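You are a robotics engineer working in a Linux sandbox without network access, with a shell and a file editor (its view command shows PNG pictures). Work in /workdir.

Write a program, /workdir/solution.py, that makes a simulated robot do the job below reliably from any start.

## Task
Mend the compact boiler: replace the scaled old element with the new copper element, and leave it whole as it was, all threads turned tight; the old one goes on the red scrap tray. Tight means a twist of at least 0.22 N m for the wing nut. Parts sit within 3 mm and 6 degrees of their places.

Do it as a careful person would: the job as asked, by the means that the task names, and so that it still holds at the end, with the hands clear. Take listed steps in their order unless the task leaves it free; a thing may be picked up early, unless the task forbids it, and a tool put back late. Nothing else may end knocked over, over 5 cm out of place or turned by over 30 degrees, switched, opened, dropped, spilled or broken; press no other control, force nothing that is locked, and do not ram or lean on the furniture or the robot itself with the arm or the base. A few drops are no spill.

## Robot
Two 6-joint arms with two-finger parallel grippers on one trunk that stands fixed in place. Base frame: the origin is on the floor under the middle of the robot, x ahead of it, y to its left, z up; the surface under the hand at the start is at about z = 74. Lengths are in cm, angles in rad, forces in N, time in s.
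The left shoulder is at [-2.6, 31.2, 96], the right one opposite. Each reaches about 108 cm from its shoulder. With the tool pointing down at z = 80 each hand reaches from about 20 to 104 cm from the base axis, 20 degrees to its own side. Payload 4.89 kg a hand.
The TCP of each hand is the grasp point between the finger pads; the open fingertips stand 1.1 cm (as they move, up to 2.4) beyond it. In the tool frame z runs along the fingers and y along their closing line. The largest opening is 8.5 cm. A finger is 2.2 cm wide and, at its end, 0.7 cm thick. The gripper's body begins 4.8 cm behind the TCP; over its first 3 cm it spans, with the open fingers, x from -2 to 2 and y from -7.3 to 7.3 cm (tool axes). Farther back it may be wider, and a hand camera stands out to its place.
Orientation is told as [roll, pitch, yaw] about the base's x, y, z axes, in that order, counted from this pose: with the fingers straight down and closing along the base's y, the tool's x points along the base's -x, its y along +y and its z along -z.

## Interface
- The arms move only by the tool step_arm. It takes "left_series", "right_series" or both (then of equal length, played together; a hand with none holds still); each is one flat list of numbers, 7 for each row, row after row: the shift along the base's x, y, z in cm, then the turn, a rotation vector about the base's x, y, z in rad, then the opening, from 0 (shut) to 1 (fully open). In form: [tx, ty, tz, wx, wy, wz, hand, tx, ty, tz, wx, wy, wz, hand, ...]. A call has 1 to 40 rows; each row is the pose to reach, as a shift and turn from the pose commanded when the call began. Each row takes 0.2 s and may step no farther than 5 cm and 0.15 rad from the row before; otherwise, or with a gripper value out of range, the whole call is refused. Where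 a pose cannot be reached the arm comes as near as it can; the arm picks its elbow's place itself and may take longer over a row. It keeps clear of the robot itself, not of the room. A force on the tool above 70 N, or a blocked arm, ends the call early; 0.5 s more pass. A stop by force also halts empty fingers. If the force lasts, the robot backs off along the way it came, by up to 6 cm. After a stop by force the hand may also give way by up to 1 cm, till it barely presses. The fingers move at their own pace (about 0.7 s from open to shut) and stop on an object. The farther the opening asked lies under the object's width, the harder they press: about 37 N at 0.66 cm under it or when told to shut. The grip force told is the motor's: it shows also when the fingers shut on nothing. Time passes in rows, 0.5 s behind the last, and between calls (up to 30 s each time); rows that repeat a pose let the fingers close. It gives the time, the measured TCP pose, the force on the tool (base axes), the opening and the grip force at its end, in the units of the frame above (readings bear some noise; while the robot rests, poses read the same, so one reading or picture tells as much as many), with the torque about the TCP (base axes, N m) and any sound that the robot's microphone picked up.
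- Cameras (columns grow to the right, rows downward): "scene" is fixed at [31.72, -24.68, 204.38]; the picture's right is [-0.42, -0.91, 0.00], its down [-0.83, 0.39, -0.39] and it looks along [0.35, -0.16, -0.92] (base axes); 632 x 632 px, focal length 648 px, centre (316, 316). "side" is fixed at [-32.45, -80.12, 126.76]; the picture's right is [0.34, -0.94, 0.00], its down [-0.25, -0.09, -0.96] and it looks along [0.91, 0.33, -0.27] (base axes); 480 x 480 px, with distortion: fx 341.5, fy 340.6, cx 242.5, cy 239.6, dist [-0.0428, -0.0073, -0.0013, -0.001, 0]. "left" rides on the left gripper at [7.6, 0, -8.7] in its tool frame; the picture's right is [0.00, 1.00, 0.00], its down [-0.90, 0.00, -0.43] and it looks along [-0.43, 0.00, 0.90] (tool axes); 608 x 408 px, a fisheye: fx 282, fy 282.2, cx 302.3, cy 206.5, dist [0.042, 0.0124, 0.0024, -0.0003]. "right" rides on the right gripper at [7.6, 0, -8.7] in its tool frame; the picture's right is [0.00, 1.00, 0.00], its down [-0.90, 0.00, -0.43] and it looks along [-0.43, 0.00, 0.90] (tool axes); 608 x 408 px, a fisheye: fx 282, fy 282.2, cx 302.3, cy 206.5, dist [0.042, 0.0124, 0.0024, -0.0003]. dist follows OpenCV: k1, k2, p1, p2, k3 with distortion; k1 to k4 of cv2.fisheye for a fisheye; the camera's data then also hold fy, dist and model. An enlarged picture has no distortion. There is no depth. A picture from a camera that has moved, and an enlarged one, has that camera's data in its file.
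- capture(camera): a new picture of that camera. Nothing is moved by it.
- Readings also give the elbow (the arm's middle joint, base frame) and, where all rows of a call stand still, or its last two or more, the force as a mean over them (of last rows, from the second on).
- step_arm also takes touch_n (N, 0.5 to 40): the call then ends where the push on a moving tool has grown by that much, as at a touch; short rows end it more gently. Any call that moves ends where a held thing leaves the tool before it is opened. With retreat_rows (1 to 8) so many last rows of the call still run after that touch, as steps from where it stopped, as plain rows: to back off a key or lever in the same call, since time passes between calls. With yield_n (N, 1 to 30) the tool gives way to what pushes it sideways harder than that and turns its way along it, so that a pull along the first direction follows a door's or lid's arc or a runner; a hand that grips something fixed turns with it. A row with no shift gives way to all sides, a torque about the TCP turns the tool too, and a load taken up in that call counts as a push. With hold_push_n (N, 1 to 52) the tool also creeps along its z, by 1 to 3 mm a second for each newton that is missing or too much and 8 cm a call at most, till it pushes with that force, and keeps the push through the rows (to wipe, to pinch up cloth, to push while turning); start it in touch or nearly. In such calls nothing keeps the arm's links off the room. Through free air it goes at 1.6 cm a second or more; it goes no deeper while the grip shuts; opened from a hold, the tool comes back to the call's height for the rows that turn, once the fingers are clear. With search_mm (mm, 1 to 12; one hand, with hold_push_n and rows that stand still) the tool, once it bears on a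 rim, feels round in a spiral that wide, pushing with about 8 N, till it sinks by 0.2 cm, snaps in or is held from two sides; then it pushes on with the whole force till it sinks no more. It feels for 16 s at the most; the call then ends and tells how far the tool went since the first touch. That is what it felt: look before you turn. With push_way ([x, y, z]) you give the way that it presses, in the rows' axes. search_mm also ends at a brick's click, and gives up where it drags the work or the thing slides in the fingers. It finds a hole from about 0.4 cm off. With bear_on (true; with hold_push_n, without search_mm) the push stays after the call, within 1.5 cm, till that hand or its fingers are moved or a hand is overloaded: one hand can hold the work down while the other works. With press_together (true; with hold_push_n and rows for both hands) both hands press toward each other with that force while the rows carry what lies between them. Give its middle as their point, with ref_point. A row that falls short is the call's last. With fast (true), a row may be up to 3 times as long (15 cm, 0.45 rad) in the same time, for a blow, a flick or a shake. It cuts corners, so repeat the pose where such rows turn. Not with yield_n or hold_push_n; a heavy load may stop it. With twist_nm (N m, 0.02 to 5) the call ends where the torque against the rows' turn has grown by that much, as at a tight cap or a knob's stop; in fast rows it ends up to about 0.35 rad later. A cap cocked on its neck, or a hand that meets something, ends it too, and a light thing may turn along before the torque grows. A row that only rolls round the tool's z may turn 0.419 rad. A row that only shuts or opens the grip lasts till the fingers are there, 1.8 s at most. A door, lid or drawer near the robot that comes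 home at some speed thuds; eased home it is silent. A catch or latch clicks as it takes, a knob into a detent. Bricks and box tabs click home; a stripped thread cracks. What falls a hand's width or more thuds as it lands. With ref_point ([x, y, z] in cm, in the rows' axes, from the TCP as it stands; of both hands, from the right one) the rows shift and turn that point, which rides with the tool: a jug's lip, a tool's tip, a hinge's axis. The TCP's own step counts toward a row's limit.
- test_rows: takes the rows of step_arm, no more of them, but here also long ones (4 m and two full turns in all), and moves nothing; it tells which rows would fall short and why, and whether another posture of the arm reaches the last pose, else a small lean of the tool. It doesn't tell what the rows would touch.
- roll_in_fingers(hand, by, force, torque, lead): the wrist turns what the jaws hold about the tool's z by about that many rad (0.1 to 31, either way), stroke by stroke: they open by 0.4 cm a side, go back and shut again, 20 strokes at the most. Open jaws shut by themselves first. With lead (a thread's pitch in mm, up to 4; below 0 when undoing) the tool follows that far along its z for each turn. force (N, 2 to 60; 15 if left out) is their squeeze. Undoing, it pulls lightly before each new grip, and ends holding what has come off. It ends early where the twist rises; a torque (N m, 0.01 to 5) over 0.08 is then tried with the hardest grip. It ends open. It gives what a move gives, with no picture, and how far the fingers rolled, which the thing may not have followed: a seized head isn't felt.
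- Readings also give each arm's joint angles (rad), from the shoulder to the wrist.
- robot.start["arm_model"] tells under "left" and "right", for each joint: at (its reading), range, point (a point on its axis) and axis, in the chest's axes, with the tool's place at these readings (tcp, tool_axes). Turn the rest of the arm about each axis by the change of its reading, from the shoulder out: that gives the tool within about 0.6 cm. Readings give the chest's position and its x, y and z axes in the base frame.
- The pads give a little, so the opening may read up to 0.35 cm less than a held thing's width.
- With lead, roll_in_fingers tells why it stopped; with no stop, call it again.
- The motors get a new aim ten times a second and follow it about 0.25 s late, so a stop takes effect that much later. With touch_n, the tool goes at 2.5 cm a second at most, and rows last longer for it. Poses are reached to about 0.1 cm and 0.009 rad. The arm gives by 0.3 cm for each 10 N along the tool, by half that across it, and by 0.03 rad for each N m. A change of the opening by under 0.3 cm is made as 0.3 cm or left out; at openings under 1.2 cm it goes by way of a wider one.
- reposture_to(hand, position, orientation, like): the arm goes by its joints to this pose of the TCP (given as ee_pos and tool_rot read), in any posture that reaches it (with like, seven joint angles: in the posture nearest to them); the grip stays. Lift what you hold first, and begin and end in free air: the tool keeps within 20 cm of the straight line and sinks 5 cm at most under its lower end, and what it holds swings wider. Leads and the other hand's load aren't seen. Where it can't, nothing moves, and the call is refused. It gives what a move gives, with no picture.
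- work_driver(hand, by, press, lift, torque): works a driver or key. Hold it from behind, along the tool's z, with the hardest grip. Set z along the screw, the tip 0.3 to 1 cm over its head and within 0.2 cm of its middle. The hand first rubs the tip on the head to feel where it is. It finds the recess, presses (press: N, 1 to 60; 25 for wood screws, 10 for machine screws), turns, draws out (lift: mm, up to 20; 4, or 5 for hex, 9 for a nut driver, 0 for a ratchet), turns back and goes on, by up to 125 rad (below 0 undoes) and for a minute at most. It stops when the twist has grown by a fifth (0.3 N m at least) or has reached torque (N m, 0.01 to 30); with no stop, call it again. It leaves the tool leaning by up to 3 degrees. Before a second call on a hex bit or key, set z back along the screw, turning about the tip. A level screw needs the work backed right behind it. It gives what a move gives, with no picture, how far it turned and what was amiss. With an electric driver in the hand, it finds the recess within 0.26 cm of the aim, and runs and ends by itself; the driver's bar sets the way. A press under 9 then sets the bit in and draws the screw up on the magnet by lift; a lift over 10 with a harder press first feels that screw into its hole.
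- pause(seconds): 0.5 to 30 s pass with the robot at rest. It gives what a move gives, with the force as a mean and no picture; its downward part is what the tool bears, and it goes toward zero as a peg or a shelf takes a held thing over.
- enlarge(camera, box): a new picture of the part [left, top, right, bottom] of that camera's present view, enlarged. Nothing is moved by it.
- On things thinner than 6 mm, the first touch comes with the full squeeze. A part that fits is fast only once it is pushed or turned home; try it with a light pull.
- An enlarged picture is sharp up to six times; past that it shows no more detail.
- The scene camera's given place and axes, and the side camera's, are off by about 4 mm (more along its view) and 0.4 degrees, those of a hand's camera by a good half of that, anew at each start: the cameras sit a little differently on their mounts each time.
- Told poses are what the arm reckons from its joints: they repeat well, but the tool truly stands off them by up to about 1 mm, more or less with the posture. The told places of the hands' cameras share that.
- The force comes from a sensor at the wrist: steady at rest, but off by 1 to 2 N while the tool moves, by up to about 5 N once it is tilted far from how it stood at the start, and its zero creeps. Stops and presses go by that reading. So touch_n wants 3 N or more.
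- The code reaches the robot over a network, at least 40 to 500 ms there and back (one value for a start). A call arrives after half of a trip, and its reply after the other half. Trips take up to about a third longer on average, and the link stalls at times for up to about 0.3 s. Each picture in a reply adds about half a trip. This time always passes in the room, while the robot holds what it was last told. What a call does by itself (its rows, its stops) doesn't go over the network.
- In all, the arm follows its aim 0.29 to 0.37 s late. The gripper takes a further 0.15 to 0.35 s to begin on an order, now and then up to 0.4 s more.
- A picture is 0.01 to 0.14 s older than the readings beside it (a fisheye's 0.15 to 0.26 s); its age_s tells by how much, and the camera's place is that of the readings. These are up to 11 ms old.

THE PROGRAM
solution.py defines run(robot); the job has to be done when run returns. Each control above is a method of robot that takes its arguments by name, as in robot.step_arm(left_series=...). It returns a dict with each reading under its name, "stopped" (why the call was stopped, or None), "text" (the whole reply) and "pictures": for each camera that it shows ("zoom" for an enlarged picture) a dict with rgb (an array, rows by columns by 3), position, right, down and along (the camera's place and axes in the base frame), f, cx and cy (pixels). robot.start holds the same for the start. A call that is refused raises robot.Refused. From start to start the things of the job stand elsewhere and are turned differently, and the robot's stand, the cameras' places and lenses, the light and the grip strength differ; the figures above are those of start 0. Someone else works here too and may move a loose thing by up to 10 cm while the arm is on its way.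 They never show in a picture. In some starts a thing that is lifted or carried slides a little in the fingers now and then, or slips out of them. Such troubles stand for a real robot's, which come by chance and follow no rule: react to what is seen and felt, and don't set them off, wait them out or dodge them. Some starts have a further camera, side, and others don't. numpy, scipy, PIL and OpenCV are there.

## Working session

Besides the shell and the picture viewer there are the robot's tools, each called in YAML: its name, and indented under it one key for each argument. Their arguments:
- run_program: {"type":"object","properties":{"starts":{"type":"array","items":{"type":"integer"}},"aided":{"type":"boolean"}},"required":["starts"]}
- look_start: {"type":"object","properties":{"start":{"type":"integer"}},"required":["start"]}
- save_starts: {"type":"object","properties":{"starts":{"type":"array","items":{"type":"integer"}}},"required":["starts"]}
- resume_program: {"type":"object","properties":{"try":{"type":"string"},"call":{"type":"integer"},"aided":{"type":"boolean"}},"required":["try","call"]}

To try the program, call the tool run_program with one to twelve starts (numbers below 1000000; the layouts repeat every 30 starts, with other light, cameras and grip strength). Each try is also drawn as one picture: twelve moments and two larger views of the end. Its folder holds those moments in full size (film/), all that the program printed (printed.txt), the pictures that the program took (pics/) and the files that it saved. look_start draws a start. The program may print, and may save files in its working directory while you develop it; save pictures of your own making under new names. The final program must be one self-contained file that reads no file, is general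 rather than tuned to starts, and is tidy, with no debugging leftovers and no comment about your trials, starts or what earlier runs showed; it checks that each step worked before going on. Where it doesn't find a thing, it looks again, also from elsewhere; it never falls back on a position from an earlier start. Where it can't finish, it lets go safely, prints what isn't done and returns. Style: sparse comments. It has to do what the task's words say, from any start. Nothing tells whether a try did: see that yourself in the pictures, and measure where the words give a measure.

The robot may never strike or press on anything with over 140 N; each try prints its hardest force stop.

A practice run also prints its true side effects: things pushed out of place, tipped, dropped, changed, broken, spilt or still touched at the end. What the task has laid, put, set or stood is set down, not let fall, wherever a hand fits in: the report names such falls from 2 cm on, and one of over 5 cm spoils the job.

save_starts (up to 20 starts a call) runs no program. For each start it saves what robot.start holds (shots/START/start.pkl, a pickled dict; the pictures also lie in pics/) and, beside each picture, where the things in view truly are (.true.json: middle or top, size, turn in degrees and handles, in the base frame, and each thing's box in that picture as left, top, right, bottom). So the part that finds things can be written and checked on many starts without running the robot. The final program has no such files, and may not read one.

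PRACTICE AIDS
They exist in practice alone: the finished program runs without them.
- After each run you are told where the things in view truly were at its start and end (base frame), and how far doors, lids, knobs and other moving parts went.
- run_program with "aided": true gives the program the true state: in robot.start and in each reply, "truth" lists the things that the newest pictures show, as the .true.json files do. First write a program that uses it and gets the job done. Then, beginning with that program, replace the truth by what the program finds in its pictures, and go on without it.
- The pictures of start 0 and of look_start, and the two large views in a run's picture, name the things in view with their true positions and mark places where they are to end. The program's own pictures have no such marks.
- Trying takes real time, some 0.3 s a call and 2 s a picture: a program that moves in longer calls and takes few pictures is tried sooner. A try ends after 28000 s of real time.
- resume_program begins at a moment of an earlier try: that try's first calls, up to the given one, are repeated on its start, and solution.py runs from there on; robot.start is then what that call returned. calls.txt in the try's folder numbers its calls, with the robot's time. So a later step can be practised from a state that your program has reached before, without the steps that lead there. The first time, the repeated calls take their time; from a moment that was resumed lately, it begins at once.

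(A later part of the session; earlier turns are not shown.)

```bash
cd /workdir && cat src/a_geom.py src/b_shape.py src/c_parts.py
```

```text
import collections
import contextlib
import functools
import itertools
import math
import re

import cv2
import numpy as np
from scipy.spatial import ConvexHull

X, Y, Z = np.eye(3)
DOWN = np.diag([-1.0, 1.0, -1.0])


class Trouble(Exception):
    """A step did not work."""


# ---------------------------------------------------------------- poses

def rot(vector):
    return cv2.Rodrigues(np.asarray(vector, float))[0]


def rotvec(R):
    axis = np.array([R[2, 1] - R[1, 2], R[0, 2] - R[2, 0], R[1, 0] - R[0, 1]]) / 2
    sine, cosine = np.linalg.norm(axis), (np.trace(R[:3, :3]) - 1) / 2
    if cosine > -0.99:
        return axis * (math.atan2(sine, cosine) / max(sine, 1e-12))
    outer = (R[:3, :3] + R[:3, :3].T) / 2 - cosine * np.eye(3)
    way = unit(outer[np.argmax(np.diag(outer))])
    return way * math.atan2(sine, cosine) * (1 if way @ axis >= 0 else -1)


def unit(vector):
    return vector / np.maximum(np.linalg.norm(vector, axis=-1, keepdims=True), 1e-12)


def wrap(angle, period=2 * math.pi):
    return (angle + period / 2) % period - period / 2


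def pose(position=(0, 0, 0), R=np.eye(3)):
    T = np.eye(4)
    T[:3, :3], T[:3, 3] = R, position
    return T


def flat(x, y, z=0.0, yaw=0.0):
    return pose((x, y, z), rot(Z * yaw))


def inv(T):
    return pose(-T[:3, :3].T @ T[:3, 3], T[:3, :3].T)


def apply(T, points):
    return np.asarray(points, float) @ T[:3, :3].T + T[:3, 3]


def shifted(T, shift):
    return pose(T[:3, 3] + shift, T[:3, :3])


def turned(T, vector, about):
    R = rot(vector)
    return pose(about + R @ (T[:3, 3] - about), R @ T[:3, :3])


def between(A, B, share):
    R = rot(rotvec(B[:3, :3] @ A[:3, :3].T) * share) @ A[:3, :3]
    return pose(A[:3, 3] + (B[:3, 3] - A[:3, 3]) * share, R)


def gap(A, B):
    return np.linalg.norm(A[:3, 3] - B[:3, 3]), np.linalg.norm(rotvec(A[:3, :3] @ B[:3, :3].T))


def heading(vector):
    return math.atan2(vector[1], vector[0])


def lean(axis):
    """The level rotation vector that takes the vertical onto this axis."""
    return unit(np.cross(Z, axis)) * math.acos(np.clip(axis[2], -1, 1))


def tilt(T):
    return math.acos(np.clip(T[2, 2], -1, 1))


def yaw_of(T):
    return heading(rot(-lean(T[:3, 2])) @ T[:3, 0])
# ---------------------------------------------------------------- shapes

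def ring(points, z):
    return np.c_[points, np.full(len(points), z)]


def circle(radius, x=0.0, y=0.0, count=24):
    return oval(radius, radius, 2, count) + (x, y)


def oval(a, b, power, count=40):
    angle = (np.arange(count) + 0.5) * 2 * math.pi / count
    c, s = np.cos(angle), np.sin(angle)
    radius = (np.abs(c) ** power + np.abs(s) ** power) ** (-1 / power)
    return np.c_[a * radius * c, b * radius * s]


def plate(x0, x1, y0, y1, corner=0.0, steps=1):
    """A rectangle with cut (one step) or rounded corners."""
    points = []
    for k, (x, y) in enumerate([(x1 - corner, y1 - corner), (x0 + corner, y1 - corner),
                                (x0 + corner, y0 + corner), (x1 - corner, y0 + corner)]):
        for angle in (k + np.linspace(0, 1, steps + 1 if corner else 1)) * math.pi / 2:
            points.append((x + corner * math.cos(angle), y + corner * math.sin(angle)))
    return np.array(points)


def fourfold(quarter):
    quarter = np.array(quarter, float)
    half = np.vstack([quarter, quarter[::-1] * (-1, 1)])
    return np.vstack([half, -half])


def prism(outline, z0, z1, top=None):
    return np.vstack([ring(outline, z0), ring(outline if top is None else top, z1)])


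def box(x0, x1, y0, y1, z0, z1):
    return prism(plate(x0, x1, y0, y1), z0, z1)


def rod(a, b, radius):
    a, b = np.array(a, float), np.array(b, float)
    return apply(pose(a, rot(lean(unit(b - a)))), prism(circle(radius, count=16), 0, np.linalg.norm(b - a)))


def mirrored(*solids):
    """The solids and their copies half a turn round the vertical."""
    return [*solids, *(solid * (-1, -1, 1) for solid in solids)]


class Shape:
    """Convex solids with sample points along their edges; marks are closed lines drawn on them."""

    def __init__(self, solids, marks=(), spacing=0.5, plain=()):
        self.planes, self.corners, self.sketches, samples = [], [], {}, []
        for index, points in enumerate([*solids, *plain]):
            hull = ConvexHull(points)
            self.planes.append(np.unique(hull.equations.round(5), axis=0))
            self.corners.append(points[hull.vertices])
            if index >= len(solids):
                continue
            for face, k in itertools.product(range(len(hull.simplices)), range(3)):
                other = hull.neighbors[face, k]
                n1, n2 = hull.equations[face, :3], hull.equations[other, :3]
                if face < other and n1 @ n2 < 0.9999:
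                    samples.append((*points[np.delete(hull.simplices[face], k)], n1, n2, (n1 @ n2 < 0.87, 0, 0)))
        for line in marks:
            samples += [(a, b, Z, Z, (1, 1, 0)) for a, b in zip(line, np.roll(line, -1, axis=0))]
        samples = np.array(samples, float).reshape(-1, 5, 3)
        length = np.linalg.norm(samples[:, 1] - samples[:, 0], axis=1)
        counts = np.maximum(1, np.round(length / spacing)).astype(int)
        share = np.concatenate([[], *((np.arange(n) + 0.5) / n for n in counts)])[:, None]
        a, b, self.side1, self.side2, kind = np.repeat(samples, counts, axis=0).transpose(1, 0, 2)
        self.points, self.ways = a + (b - a) * share, unit(b - a)
        self.crease, self.drawn = kind[:, 0] > 0, kind[:, 1]
        self.weights = np.repeat(length / counts, counts) / spacing
        self.hull = np.vstack(self.corners)
        self.low, self.high = self.hull.min(axis=0), self.hull.max(axis=0)
        self.middle, self.radius = (self.low + self.high) / 2, np.linalg.norm(self.high - self.low) / 2
        probes = np.vstack([self.hull, self.points])
        self.probes = probes[np.unique(np.floor(probes / (2 * spacing)), axis=0, return_index=True)[1]]

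    def hides(self, eye, points):
        hidden = np.zeros(len(points), bool)
        for planes in self.planes:
            start = planes[:, :3] @ eye + planes[:, 3] + 0.03
            end = points @ planes[:, :3].T + planes[:, 3] + 0.03
            with np.errstate(divide='ignore', invalid='ignore'):
                crossing = start / (start - end)
            enter = np.where(start > 0, np.where(end < 0, crossing, 9), 0).max(axis=1)
            leave = np.where((start <= 0) & (end > 0), crossing, 1).min(axis=1)
            hidden |= enter < leave
        return hidden

    def edges(self, eye):
        """The samples that show as edges from this place."""
        sight = eye - self.points
        front1, front2 = (sight * self.side1).sum(1) > 0, (sight * self.side2).sum(1) > 0
        index = np.flatnonzero((front1 != front2) | (front1 & self.crease))
        return index[~self.hides(eye, self.points[index] + 0.3 * self.drawn[index, None] * Z)]

    def sketch(self, eye, count=96):
        """So many evenly spread samples of the edges that show from about this side."""
        side = tuple(np.round(6 * unit(eye - self.middle)))
        if side not in self.sketches:
            index = self.edges(eye)
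            length = np.cumsum(self.weights[index])
            self.sketches[side] = index[np.searchsorted(length, (np.arange(count) + 0.5) / count * length[-1])]
        return self.sketches[side]

    def distance(self, points, limit):
        """How near the points come, up to that limit."""
        points = points[((points > self.low - limit) & (points < self.high + limit)).all(axis=1)]
        if not len(points):
            return limit
        return min(limit, *((points @ planes[:, :3].T + planes[:, 3]).max(axis=1).min() for planes in self.planes))

    def top(self, points):
        """The height of the shape at these places."""
        best = np.full(len(points), -np.inf)
        for planes in self.planes:
            upper = planes[planes[:, 2] > 0.01]
            height = (-(points[:, :2] @ upper[:, :2].T + upper[:, 3]) / upper[:, 2]).min(axis=1)
            inside = (np.c_[points[:, :2], height] @ planes[:, :3].T + planes[:, 3]).max(axis=1) < 0.01
            best = np.where(inside, np.maximum(best, height), best)
        return best


def clearance(moving, fixed, limit=3.0):
    """The least distance between two lists of shapes with their poses."""
    for (a, A), (b, B) in itertools.product(moving, fixed):
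        if np.linalg.norm(apply(A, a.middle) - apply(B, b.middle)) < a.radius + b.radius + limit:
            relative = inv(B) @ A
            limit = b.distance(apply(relative, a.probes), max(limit, 0.0))
            limit = min(limit, a.distance(apply(inv(relative), b.probes), max(limit, 0.0)))
            if limit < 0:
                break
    return limit
# The boiler, the board and the table have their origin on the floor under the element, x away from the robot.
TABLE_TOP, BOARD_TOP, BOILER_TOP, NUT_SEAT = 74.0, 75.2, 90.2, 91.1
STUD, TUBE = 7.8, np.array([-10.2, -33.1, 83.6])
BOARD_SOLIDS = [box(-17.7, 15.3, -38, 38, TABLE_TOP, BOARD_TOP), prism(circle(1.2, *TUBE[:2]), BOARD_TOP, TUBE[2]),
                box(-0.7, 4.7, -32.6, -30.1, BOARD_TOP, 84.9), box(-0.7, 4.7, -22.0, -19.5, BOARD_TOP, 84.9)]
CASE = prism(plate(-13.0, 12.4, -12.4, 12.4, 3.6, 5), 75.8, 89.4, plate(-12.8, 12.2, -12.2, 12.2, 3.5, 5))
CASE_TOP = ring(plate(-12.25, 11.65, -11.6, 11.6, 3.0, 5), BOILER_TOP)
CASE_MARKS = [ring(plate(-10.62, -6.96, -8.78, -3.97), BOILER_TOP), ring(circle(0.8, -8.75, 8.0), BOILER_TOP + 0.05)]
COVER_SOLIDS = [prism(fourfold([(5.42, 8.05), (5.1, 10.17), (4.27, 10.62)]), 0, 6.6,
                      fourfold([(5.1, 7.75), (4.8, 9.93), (3.87, 10.26)])), box(-1.2, 1.2, -4.35, 4.35, 6.6, 8.35)]
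TRAY_SOLID = prism(plate(-9.6, 9.6, -8.7, 8.7, 1.0, 4), 0, 3.0, plate(-10, 10, -9, 9, 1.1, 4))

ROOM = Shape([], plain=[box(-23.5, 55, -125, 49, 70, TABLE_TOP), box(-150, 60, 50, 60, 0, 200),
                        box(21, 45, -60, -5, TABLE_TOP, 106), box(-3, 25, -75, -44, TABLE_TOP, 84),
                        box(-22, 18, -115, -70, TABLE_TOP, 79)])
BOARD = Shape(BOARD_SOLIDS, plain=[box(-0.7, 4.7, -32.6, -32.1, 84.9, 85.5), box(-0.7, 4.7, -20.0, -19.5, 84.9, 85.5)])
BOILER = Shape([prism(oval(4.17, 6.35, 2.6), 89.4, 90.68),
                *mirrored(prism(circle(0.89, 0, STUD), 89.4, 90.8),
                          np.vstack([prism(circle(0.39, 0, STUD), 90.8, 92.43), ring(circle(0.3, 0, STUD), 92.6)]))],
               [ring(fourfold([(5.81, 8.44), (5.48, 10.36), (4.5, 11.0)]), BOILER_TOP), *CASE_MARKS], 0.3,
               plain=[CASE, box(-12.2, -5.9, -11.5, 11.5, 89.4, BOILER_TOP), box(5.9, 11.6, -11.5, 11.5, 89.4, BOILER_TOP)])
SHUT_SOLIDS = [np.vstack([CASE, CASE_TOP]), *(solid + 89.4 * Z for solid in COVER_SOLIDS)]
SHUT_BOILER = Shape(SHUT_SOLIDS, CASE_MARKS, 0.5)
BENCH = Shape([*SHUT_SOLIDS, *BOARD_SOLIDS, TRAY_SOLID + (0, 26.5, BOARD_TOP)], CASE_MARKS, 1.0)
TRAY = Shape([TRAY_SOLID], [ring(plate(-9.7, 9.7, -8.7, 8.7, 1.0, 4), 3.0)], 0.6)
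TRAY_WALLS = Shape([], plain=[box(-10, 10, -9, 9, 0, 0.4),
                              *mirrored(box(9.4, 10, -9, 9, 0, 3), box(-10, 10, 8.4, 9, 0, 3))])
COVER = Shape(COVER_SOLIDS)
THERMOSTAT = Shape([np.vstack([prism(circle(2.0), 0, 1.76), ring(circle(1.8), 1.97)]), prism(circle(0.3), -7.9, 0)],
                   [ring(circle(0.72), 2.0)], 0.2)
WING = np.array([(x, y, z) for x in (-0.18, 0.18)
                 for y, z in [(0.55, 0.25), (1.66, 0.94), (1.79, 1.93), (1.31, 2.11), (0.55, 0.95)]])
NUT = Shape([prism(circle(0.78), 0, 1.04), *mirrored(WING)], [ring(circle(0.43), 1.04)], 0.12)
FRAME = Shape(mirrored(box(2.55, 2.8, -5.78, 5.78, 0, 1.38), box(2.0, 2.8, -5.78, 5.78, 0, 0.27),
                       box(-2.0, 2.0, 4.43, 5.78, 0, 0.27), box(-1.19, 1.19, 5.78, 7.04, 0, 0.27),
                       prism(circle(1.2, 0, STUD), 0, 0.27)), mirrored(ring(circle(0.48, 0, STUD), 0.27)), 0.3)
ELEMENT = Shape([prism(oval(3.6, 5.8, 2.6), 0, 0.5), prism(circle(1.1), 0.3, 3.0), prism(circle(0.58), -6.9, 0),
                 *mirrored(prism(circle(0.38, 1.35, 2.95), -7.8, 0), prism(circle(0.38, 1.35, -2.95), -7.8, 0),
                           rod((1.35, -1.9, -8.82), (1.35, 1.9, -8.82), 0.38),
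                           prism(circle(0.38, 0, 3.0), 0.3, 0.8), box(-0.04, 0.04, 2.69, 3.31, 0.8, 1.66))],
                [ring(oval(3.0, 5.2, 2.6), 0.6), ring(circle(0.41), 2.86)], 0.3)
SOCKET = Shape([prism(circle(1.2), BOARD_TOP - TUBE[2], 0)], [ring(circle(0.6), -0.25)], 0.2)
WRIST = Shape([prism(circle(4.2, count=12), -24, -8), box(3, 10, -2.5, 2.5, -13, -7)])
JOINT = Shape([prism(circle(6, count=8), -6, 6)], spacing=1.0)


def fingertip(opening):
    return np.interp(opening, [0, 1.5, 4.6, 7.0, 8.5], [2.4, 2.35, 2.0, 1.55, 1.1])


@functools.lru_cache
def fingers(opening):
    y, tip = opening / 2, fingertip(opening)
    knuckle = 5.2 + 0.25 * opening
    pad = box(-1.15, 1.15, y, y + 0.8, tip - 3.8, tip)
    finger = np.vstack([ring(plate(-0.7, 0.7, y + 0.7, y + 1.4), tip - 0.8),
                        ring(plate(-0.7, 0.7, y + 0.7, y + 2.0), tip - 3.8)])
    link = np.vstack([ring(plate(-1.7, 1.7, y + 0.4, y + 1.9), tip - 3.7),
                      ring(plate(-1.1, 1.1, y + 0.4, y + 3.9), tip - 4.2), ring(plate(-2.0, 2.0, 0.6, knuckle), -7.8)])
    return Shape([*mirrored(pad, finger, link), box(-3.0, 3.0, -3.8, 3.8, -8.0, -6.0)], spacing=0.3)
```

```bash
cd /workdir && cat src/d_vision.py src/e_arm.py
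```

```text
# ---------------------------------------------------------------- vision

MOUNT_SPREAD = np.array([0.3, 0.25, 0.35, 0.005, 0.005, 0.005])
SLOPES = 12


class View:
    """A picture with its camera; a hand camera's place is corrected by its arm's calibration."""

    def __init__(self, picture, arm=None):
        self.lens, self.arm, self.rgb = picture, arm, np.asarray(picture['rgb'])
        axes = np.array([picture[key] for key in ('right', 'down', 'along')], float).T
        left, _, right = np.linalg.svd(axes)
        self.told = pose(picture['position'], left @ right)
        self.tool = arm.pose if arm else np.eye(4)
        self.hand = [(fingers(round(arm.width, 1)), arm.pose)] if arm else []
        self.load = [(arm.part.shape, arm.pose @ arm.held)] if arm and arm.part else []
        self.fields = {}

    def mounted(self, mount):
        camera = pose(self.told[:3, 3], self.tool[:3, :3])
        return camera @ twist(mount) @ inv(camera) @ self.told

    @property
    def frame(self):
        return self.mounted(self.arm.mount) if self.arm else self.told

    def project(self, points, frame=None):
        local = apply(inv(self.frame if frame is None else frame), points)
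        return lens_pixels(self.lens, local)

    def contains(self, pixels, border=3):
        height, width = self.rgb.shape[:2]
        return ((pixels > border) & (pixels < (width - 1 - border, height - 1 - border))).all(axis=-1)

    def scale(self, point):
        """Pixels for each cm at this point."""
        return self.lens['f'] / max(apply(inv(self.frame), point)[2], 1.0)

    def field(self, level):
        """Squared colour gradient with doubled angle, at a level of the picture pyramid."""
        if level not in self.fields:
            image = np.log(self.rgb.astype(np.float32) + 14)
            for _ in range(level):
                image = cv2.pyrDown(image)
            image = cv2.GaussianBlur(image, (0, 0), 0.7 if level else 1.1)
            grey = image.mean(axis=2, keepdims=True)
            image = grey * 0.5 + (image - grey) * 1.5
            dx, dy = (cv2.Sobel(image, cv2.CV_32F, *order) / 8 for order in ((1, 0), (0, 1)))
            field = np.dstack([(dx * dx - dy * dy).sum(axis=2), (2 * dx * dy).sum(axis=2)])
            floor = max(0.012 ** 2, 6 * np.median(np.linalg.norm(field, axis=2)))
            self.fields[level] = field / np.float32(floor)
        return self.fields[level]

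    def votes(self, level, blur):
        """For each slope a picture of where edges run so, all stacked with gaps; the hand and its load are left out."""
        field = self.field(level)
        mask = np.ones(field.shape[:2], np.float32)
        for shape, T in self.hand + self.load:
            for corners in shape.corners:
                pixels = np.clip(self.project(apply(T, corners)) / 2 ** level, -4000, 4000).astype(np.int32)
                cv2.fillConvexPoly(mask, cv2.convexHull(pixels), 0)
        field = field * (cv2.erode(mask, None) / (np.linalg.norm(field, axis=2) + 2))[..., None]
        field = cv2.GaussianBlur(field, (0, 0), blur)
        layers = [np.maximum(field @ np.float32([math.cos(angle), math.sin(angle)]), -0.2)
                  for angle in np.arange(SLOPES) * 2 * math.pi / SLOPES]
        return np.vstack([np.pad(layer, ((0, len(layer)), (0, 0))) for layer in layers])

    def visible(self, shape, T, others=()):
        eye = self.frame[:3, 3]
        index = shape.edges(apply(inv(T), eye))
        points = apply(T, shape.points[index])
        keep = self.contains(self.project(points))
        for other, place in [*others, *self.hand]:
            back = inv(place)
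            keep[keep] = ~other.hides(apply(back, eye), apply(back, points[keep]))
        return index[keep]

    def normals(self, points, ways):
        pixels = self.project(points)
        along = unit(self.project(points + 0.02 * ways) - pixels)
        return pixels, along[:, ::-1] * (1, -1)

    def match(self, pixels, normals, blur):
        """For each sample the offset to the edge across it and the trust in that, both soft by blur pixels."""
        level = int(np.clip(math.log2(max(blur / 2.5, 1)), 0, 3))
        size = 2 ** level
        span = math.ceil(2.5 * blur / size) + 2
        steps = np.arange(-span, span + 1)
        grid = pixels[:, None] / size + normals[:, None] * steps[:, None]
        field = cv2.remap(self.field(level), grid.astype(np.float32), None, cv2.INTER_LINEAR)
        power = np.maximum((field * doubled(normals)[:, None]).sum(axis=2), 0)
        before, here, after = (np.sqrt(power[:, k:2 * span - 1 + k]) for k in range(3))
        peak = (here > before) & (here >= after)
        offsets = (steps[1:-1] + peak * 0.5 * (after - before) / np.maximum(2 * here - before - after, 1e-6)) * size
        votes = peak * here ** 2 / (here ** 2 + 1) * np.exp(-0.5 * (offsets / blur) ** 2)
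        chosen = votes * np.sqrt(here)
        return (chosen * offsets).sum(axis=1) / (chosen.sum(axis=1) + 1e-9), votes.max(axis=1)


def lens_pixels(lens, local):
    x, y, z = np.moveaxis(local, -1, 0)
    k = lens.get('dist')
    if lens.get('model') == 'fisheye':
        radius = np.hypot(x, y) + 1e-9
        angle = np.arctan2(radius, z)
        gain = angle * np.polyval([*k[3::-1], 1], angle ** 2) / radius
    else:
        gain = 1 / np.maximum(z, 1e-3)
        if k is not None:
            square = np.minimum((x * x + y * y) * gain ** 2, 2)
            gain = gain * (1 + k[0] * square + k[1] * square ** 2)
    return np.stack([lens['cx'] + lens['f'] * gain * x, lens['cy'] + lens.get('fy', lens['f']) * gain * y], axis=-1)


def doubled(normals):
    return np.c_[normals[:, 0] ** 2 - normals[:, 1] ** 2, 2 * normals[:, 0] * normals[:, 1]]


def twist(numbers):
    return pose(numbers[:3], rot(numbers[3:]))


def support(shape, T, views, others=()):
    """The share of the expected edges that the pictures show."""
    found = total = 0.0
    for view in views:
        index = view.visible(shape, T, others)
        if len(index):
            pixels, normals = view.normals(apply(T, shape.points[index]), shape.ways[index] @ T[:3, :3].T)
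            blur = max(1.0, 0.035 * view.scale(apply(T, shape.middle)))
            found += view.match(pixels, normals, blur)[1] @ shape.weights[index]
            total += shape.weights[index].sum()
    return found / (total + 5)


def fit(shape, start, views, spread, reach, others=(), axes=None, calibrate=None):
    """Refines a pose on the edges within reach (cm). spread holds its six uncertainties in the given axes.

    With calibrate, that arm's camera mount is refined along with it."""
    axes = start if axes is None else axes
    rest = inv(axes) @ start
    mount = calibrate.mount.copy() if calibrate else np.zeros(6)
    numbers = np.r_[np.zeros(6), mount]
    sigma = np.r_[np.maximum(spread, 1e-5), MOUNT_SPREAD if calibrate else np.full(6, 1e-5)]
    free = np.flatnonzero(sigma > 2e-5)

    def pixels_at(view, points, values):
        frame = view.mounted(values[6:]) if calibrate and view.arm is calibrate else None
        return view.project(apply(axes @ twist(values[:6]) @ rest, points), frame)

    T, chosen = start, None
    softness = [*np.geomspace(max(reach / 2, 0.04), 0.04, 3 + int(3 * math.log2(max(reach / 0.08, 1)))), 0.03, 0.03]
    for step, soft in enumerate(softness):
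        if step % 3 == 0:
            chosen = [view.visible(shape, T, others) for view in views]
        H, g = np.diag(sigma[free] ** -2.0), -numbers[free] / sigma[free] ** 2
        for view, index in zip(views, chosen):
            if not len(index):
                continue
            points = shape.points[index]
            pixels, normals = view.normals(apply(T, points), shape.ways[index] @ T[:3, :3].T)
            blur = max(1.0, soft * view.scale(apply(T, shape.middle)))
            offsets, trust = view.match(pixels, normals, blur)
            J = np.array([((pixels_at(view, points, numbers + 1e-4 * np.eye(12)[k]) - pixels) * normals).sum(axis=1)
                          for k in free]) / 1e-4
            weight = trust * shape.weights[index] / (1.5 * blur) ** 2
            H, g = H + (J * weight) @ J.T, g + J @ (weight * offsets)
        numbers[free] += np.linalg.solve(H, g)
        T = axes @ twist(numbers[:6]) @ rest
        if calibrate:
            calibrate.mount = numbers[6:].copy()
    return T, support(shape, T, views, others)


def quadratic(points):
    terms = np.c_[np.ones(len(points)), points]
    return np.stack([terms[:, a] * terms[:, b] for a in range(4) for b in range(a, 4)], axis=1).astype(np.float32)


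def search(shape, stances, places, step, views, count):
    """The best few poses among all stances set at all places, which lie on a grid of that step."""
    scores = np.zeros((len(stances), len(places)), np.float32)
    for view in views:
        frame = view.frame
        extent = np.linalg.norm(places.mean(axis=0) - frame[:3, 3]) / 2.2
        tiles = np.unique((places - places.min(axis=0)) // extent, axis=0, return_inverse=True)[1].ravel()
        probes = np.array(list(itertools.product((-0.4, 0, 0.4), repeat=3))) * extent
        solver = np.linalg.pinv(quadratic(probes))
        for tile in range(tiles.max() + 1):
            members = np.flatnonzero(tiles == tile)
            middle = places[members].mean(axis=0)
            terms = quadratic(places[members] - middle)
            size = step * view.scale(apply(stances[0], shape.middle) + middle)
            level = int(np.clip(round(math.log2(max(size / 3, 1))), 0, 4))
            votes = view.votes(level, max(0.5, 0.3 * size / 2 ** level))
            for row, stance in enumerate(stances):
                index = shape.sketch((frame[:3, 3] - middle - stance[:3, 3]) @ stance[:3, :3])
                points = apply(stance, shape.points[index]) + middle
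                ahead = points + 0.02 * shape.ways[index] @ stance[:3, :3].T
                pixels = view.project(np.vstack([points + probes[:, None], ahead[None]]), frame) / 2 ** level
                du, dv = (pixels[-1] - pixels[len(probes) // 2]).T
                pixels[..., 1] += np.round(np.arctan2(-du, dv) / math.pi * SLOPES) % SLOPES * (len(votes) // SLOPES)
                spots = terms @ (solver @ pixels[:-1].reshape(len(probes), -1)).astype(np.float32)
                seen = cv2.remap(votes, spots.reshape(len(members), -1, 2), None, cv2.INTER_NEAREST)
                scores[row, members] += seen.mean(axis=1)
    found = []
    leaders = np.argpartition(-scores, 100 * count, axis=None)[:100 * count]
    for best in leaders[np.argsort(-scores.flat[leaders])]:
        row, column = divmod(best, len(places))
        T = shifted(stances[row], places[column])
        near = [other for other in found if np.linalg.norm(apply(T - other, shape.middle)) < 2.5 * step]
        if len(near) < count / 3 and all(gap(T, other)[1] > 0.4 for other in near):
            found.append(T)
        if len(found) == count:
            break
    return found


def grid(middle, span, step):
    steps = [np.arange(-round(half / step), round(half / step) + 1) * step for half in np.broadcast_to(span, 2)]
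    return np.array([(x, y, 0) for x in steps[0] for y in steps[1]]) + middle
# ---------------------------------------------------------------- arms

WIDE, SPARE = 8.5, 0.4
Posture = collections.namedtuple('Posture', 'slack spin swing free joints')


def tool(position, yaw, leaning=np.zeros(3)):
    return pose(position, rot(leaning) @ rot(Z * yaw) @ DOWN)


def attitude(T):
    """Yaw and lean of a tool pose."""
    upright = T[:3, :3] @ DOWN
    return yaw_of(upright), lean(upright[:, 2])


def line(A, B, step, turn=0.14):
    distance, angle = gap(A, B)
    count = max(1, math.ceil(max(distance / step, angle / turn)))
    return [between(A, B, k / count) for k in range(1, count + 1)]


class Arm:
    """aim and jaw are what was last commanded; held is the pose of the gripped part in the tool frame."""

    def __init__(self, robot, side):
        start = robot.start
        self.robot, self.side, self.sign = robot, side, 1 if side == 'left' else -1
        self.base = start['chest position'] + np.array(start['arm_model'][side]['point'][0]) @ start['chest axes']
        self.home = tool((32, 28 * self.sign, 122), 0)
        self.sounds = set()
        self.read(start)
        self.aim, self.jaw = self.pose, WIDE
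        self.lens = start['pictures'][side]
        self.camera = inv(self.pose) @ View(self.lens).told
        self.mount, self.calibrated = np.zeros(6), False
        self.part = self.grip = self.held = None

    def read(self, reply):
        roll, pitch, yaw = reply[self.side + '_tool_rot']
        self.pose = pose(reply[self.side + '_ee_pos'], rot(Z * yaw) @ rot(Y * pitch) @ rot(X * roll) @ DOWN)
        self.force, self.torque = (np.array(reply[self.side + key]) for key in ('_ft_force', '_ft_torque'))
        self.width, self.text = reply[self.side + '_opening'], reply['text']
        self.sounds.update(re.findall(r'\w+', self.text.partition('heard:')[2].partition('\n')[0]))

    def posture(self, T):
        """For one tool pose or many: the reach to spare, the last and the first joint's angle, the wrist's joints."""
        ahead = T[..., :3, 2]
        wrist = T[..., :3, 3] - 24.2 * ahead
        x, y, _ = np.moveaxis(wrist - self.base, -1, 0)
        swing = np.arctan2(y, x) + self.sign * np.arcsin(13.4 / np.maximum(np.hypot(x, y), 13.4))
        across = np.stack([-np.sin(swing), np.cos(swing), 0 * swing], axis=-1)
        link = np.cross(ahead, across)
        knuckle = wrist - 10 * unit(link)
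        forearm = knuckle + self.sign * 13.4 * across
        slack = 81.69 - np.linalg.norm(forearm - self.base, axis=-1)
        spin = np.arctan2(-(link * T[..., :3, 1]).sum(-1), -(link * T[..., :3, 0]).sum(-1))
        free = (np.abs(spin) < 2.9) & (np.linalg.norm(link, axis=-1) > 0.4)
        return Posture(slack, spin, swing, free, (wrist, knuckle, forearm))

    def reaches(self, T):
        posture = self.posture(T)
        return posture.free and posture.slack > 0.5 * SPARE

    def eased(self, T):
        """The pose, leant towards the robot as far as is needed to reach it."""
        axis = unit(np.cross(T[:3, 3] - self.base, Z))
        for _ in range(12):
            lack = SPARE - self.posture(T).slack
            if lack <= 0:
                break
            T = turned(T, axis * (min(lack, 3) / 30 + 0.002), T[:3, 3])
        return T

    def sweep(self, A, B):
        """Poses from A to B, turning the way round that the last joint can follow."""
        (yaw, leaning), (last_yaw, last_leaning) = attitude(A), attitude(B)
        first, last = self.posture(A), self.posture(B)
        turn = last.spin + last.swing - first.spin - first.swing
        turn += wrap(last_yaw - yaw - turn)
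        count = 1 + int(max(gap(A, B)[0] / 3, (abs(turn) + np.linalg.norm(last_leaning - leaning)) / 0.13))
        return [tool(A[:3, 3] + (B - A)[:3, 3] * share, yaw + turn * share, leaning + (last_leaning - leaning) * share)
                for share in np.linspace(0, 1, count + 1)]

    def body(self, T, opening, loaded=True):
        joints = [(JOINT, pose(place)) for place in self.posture(T).joints]
        load = [(self.part.shape, T @ self.held)] if self.part and loaded else []
        return [*load, (fingers(round(opening, 1)), T), (WRIST, T), *joints]

    def play(self, rows, **options):
        """Runs rows of pose and opening, and tells whether they were cut short."""
        for first in range(0, len(rows), 40):
            series, last = [], np.zeros(3)
            for T, jaw in rows[first:first + 40]:
                turn = rotvec(T[:3, :3] @ self.aim[:3, :3].T)
                last = min(turn, turn - 2 * math.pi * unit(turn), key=lambda way: np.linalg.norm(way - last))
                series += [*(T - self.aim)[:3, 3], *last, jaw / WIDE]
            reply = self.robot.step_arm(**{self.side + '_series': [float(number) for number in series]}, **options)
            self.read(reply)
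            short = bool(reply['stopped']) or 'out of reach' in self.text or 'would meet' in self.text
            self.aim, self.jaw = self.pose if short or 'hold_push_n' in options else T, jaw
            if self.part and jaw == 0 and (self.width < 0.6 * self.grip.width or 'left the' in self.text):
                self.drop()
            if short:
                return True
        return False

    def drop(self):
        part, self.part = self.part, None
        part.T, part.seen = self.pose @ self.held, False
        raise Trouble(f'the {part.name} slipped out of the fingers')

    def follow(self, poses, step=3.0, jaw=None, hold=1, **options):
        rows = []
        for A, B in zip([self.aim, *poses], poses):
            rows += line(A, B, step)
        return self.play([(T, self.jaw if jaw is None else jaw) for T in rows + rows[-1:] * hold], **options)

    def go(self, goal, step=3.0, **options):
        return self.follow([self.eased(T) for T in line(self.aim, goal, step)], step * 1.01, **options)

    def nudge(self, shift, step=0.5, **options):
        return self.go(shifted(self.aim, shift), step, **options)

    def approach(self, goals, step=0.5, **options):
        """Goes from goal to goal, each time making up for what the arm has fallen short."""
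        for goal in goals:
            self.aim = self.pose
            if self.go(goal, step, hold=0, **options):
                return True
        return False

    def set_jaw(self, opening):
        self.play([(self.aim, opening)])

    def look(self, points):
        """A picture from where the hand is, enlarged round these points."""
        pixels = lens_pixels(self.lens, apply(inv(self.pose @ self.camera), points))
        size = np.array(self.lens['rgb'].shape[1::-1])
        low, high = np.clip(pixels.min(axis=0), 0, size), np.clip(pixels.max(axis=0), 0, size)
        side = max(100, (high - low).max() + 30)
        if side > 360:
            return View(self.robot.capture(camera=self.side)['pictures'][self.side], self)
        corner = np.clip((low + high - side) / 2, 0, size - side)
        box = [int(edge) for edge in (*corner, *(corner + side))]
        return View(self.robot.enlarge(camera=self.side, box=box)['pictures']['zoom'], self)
```

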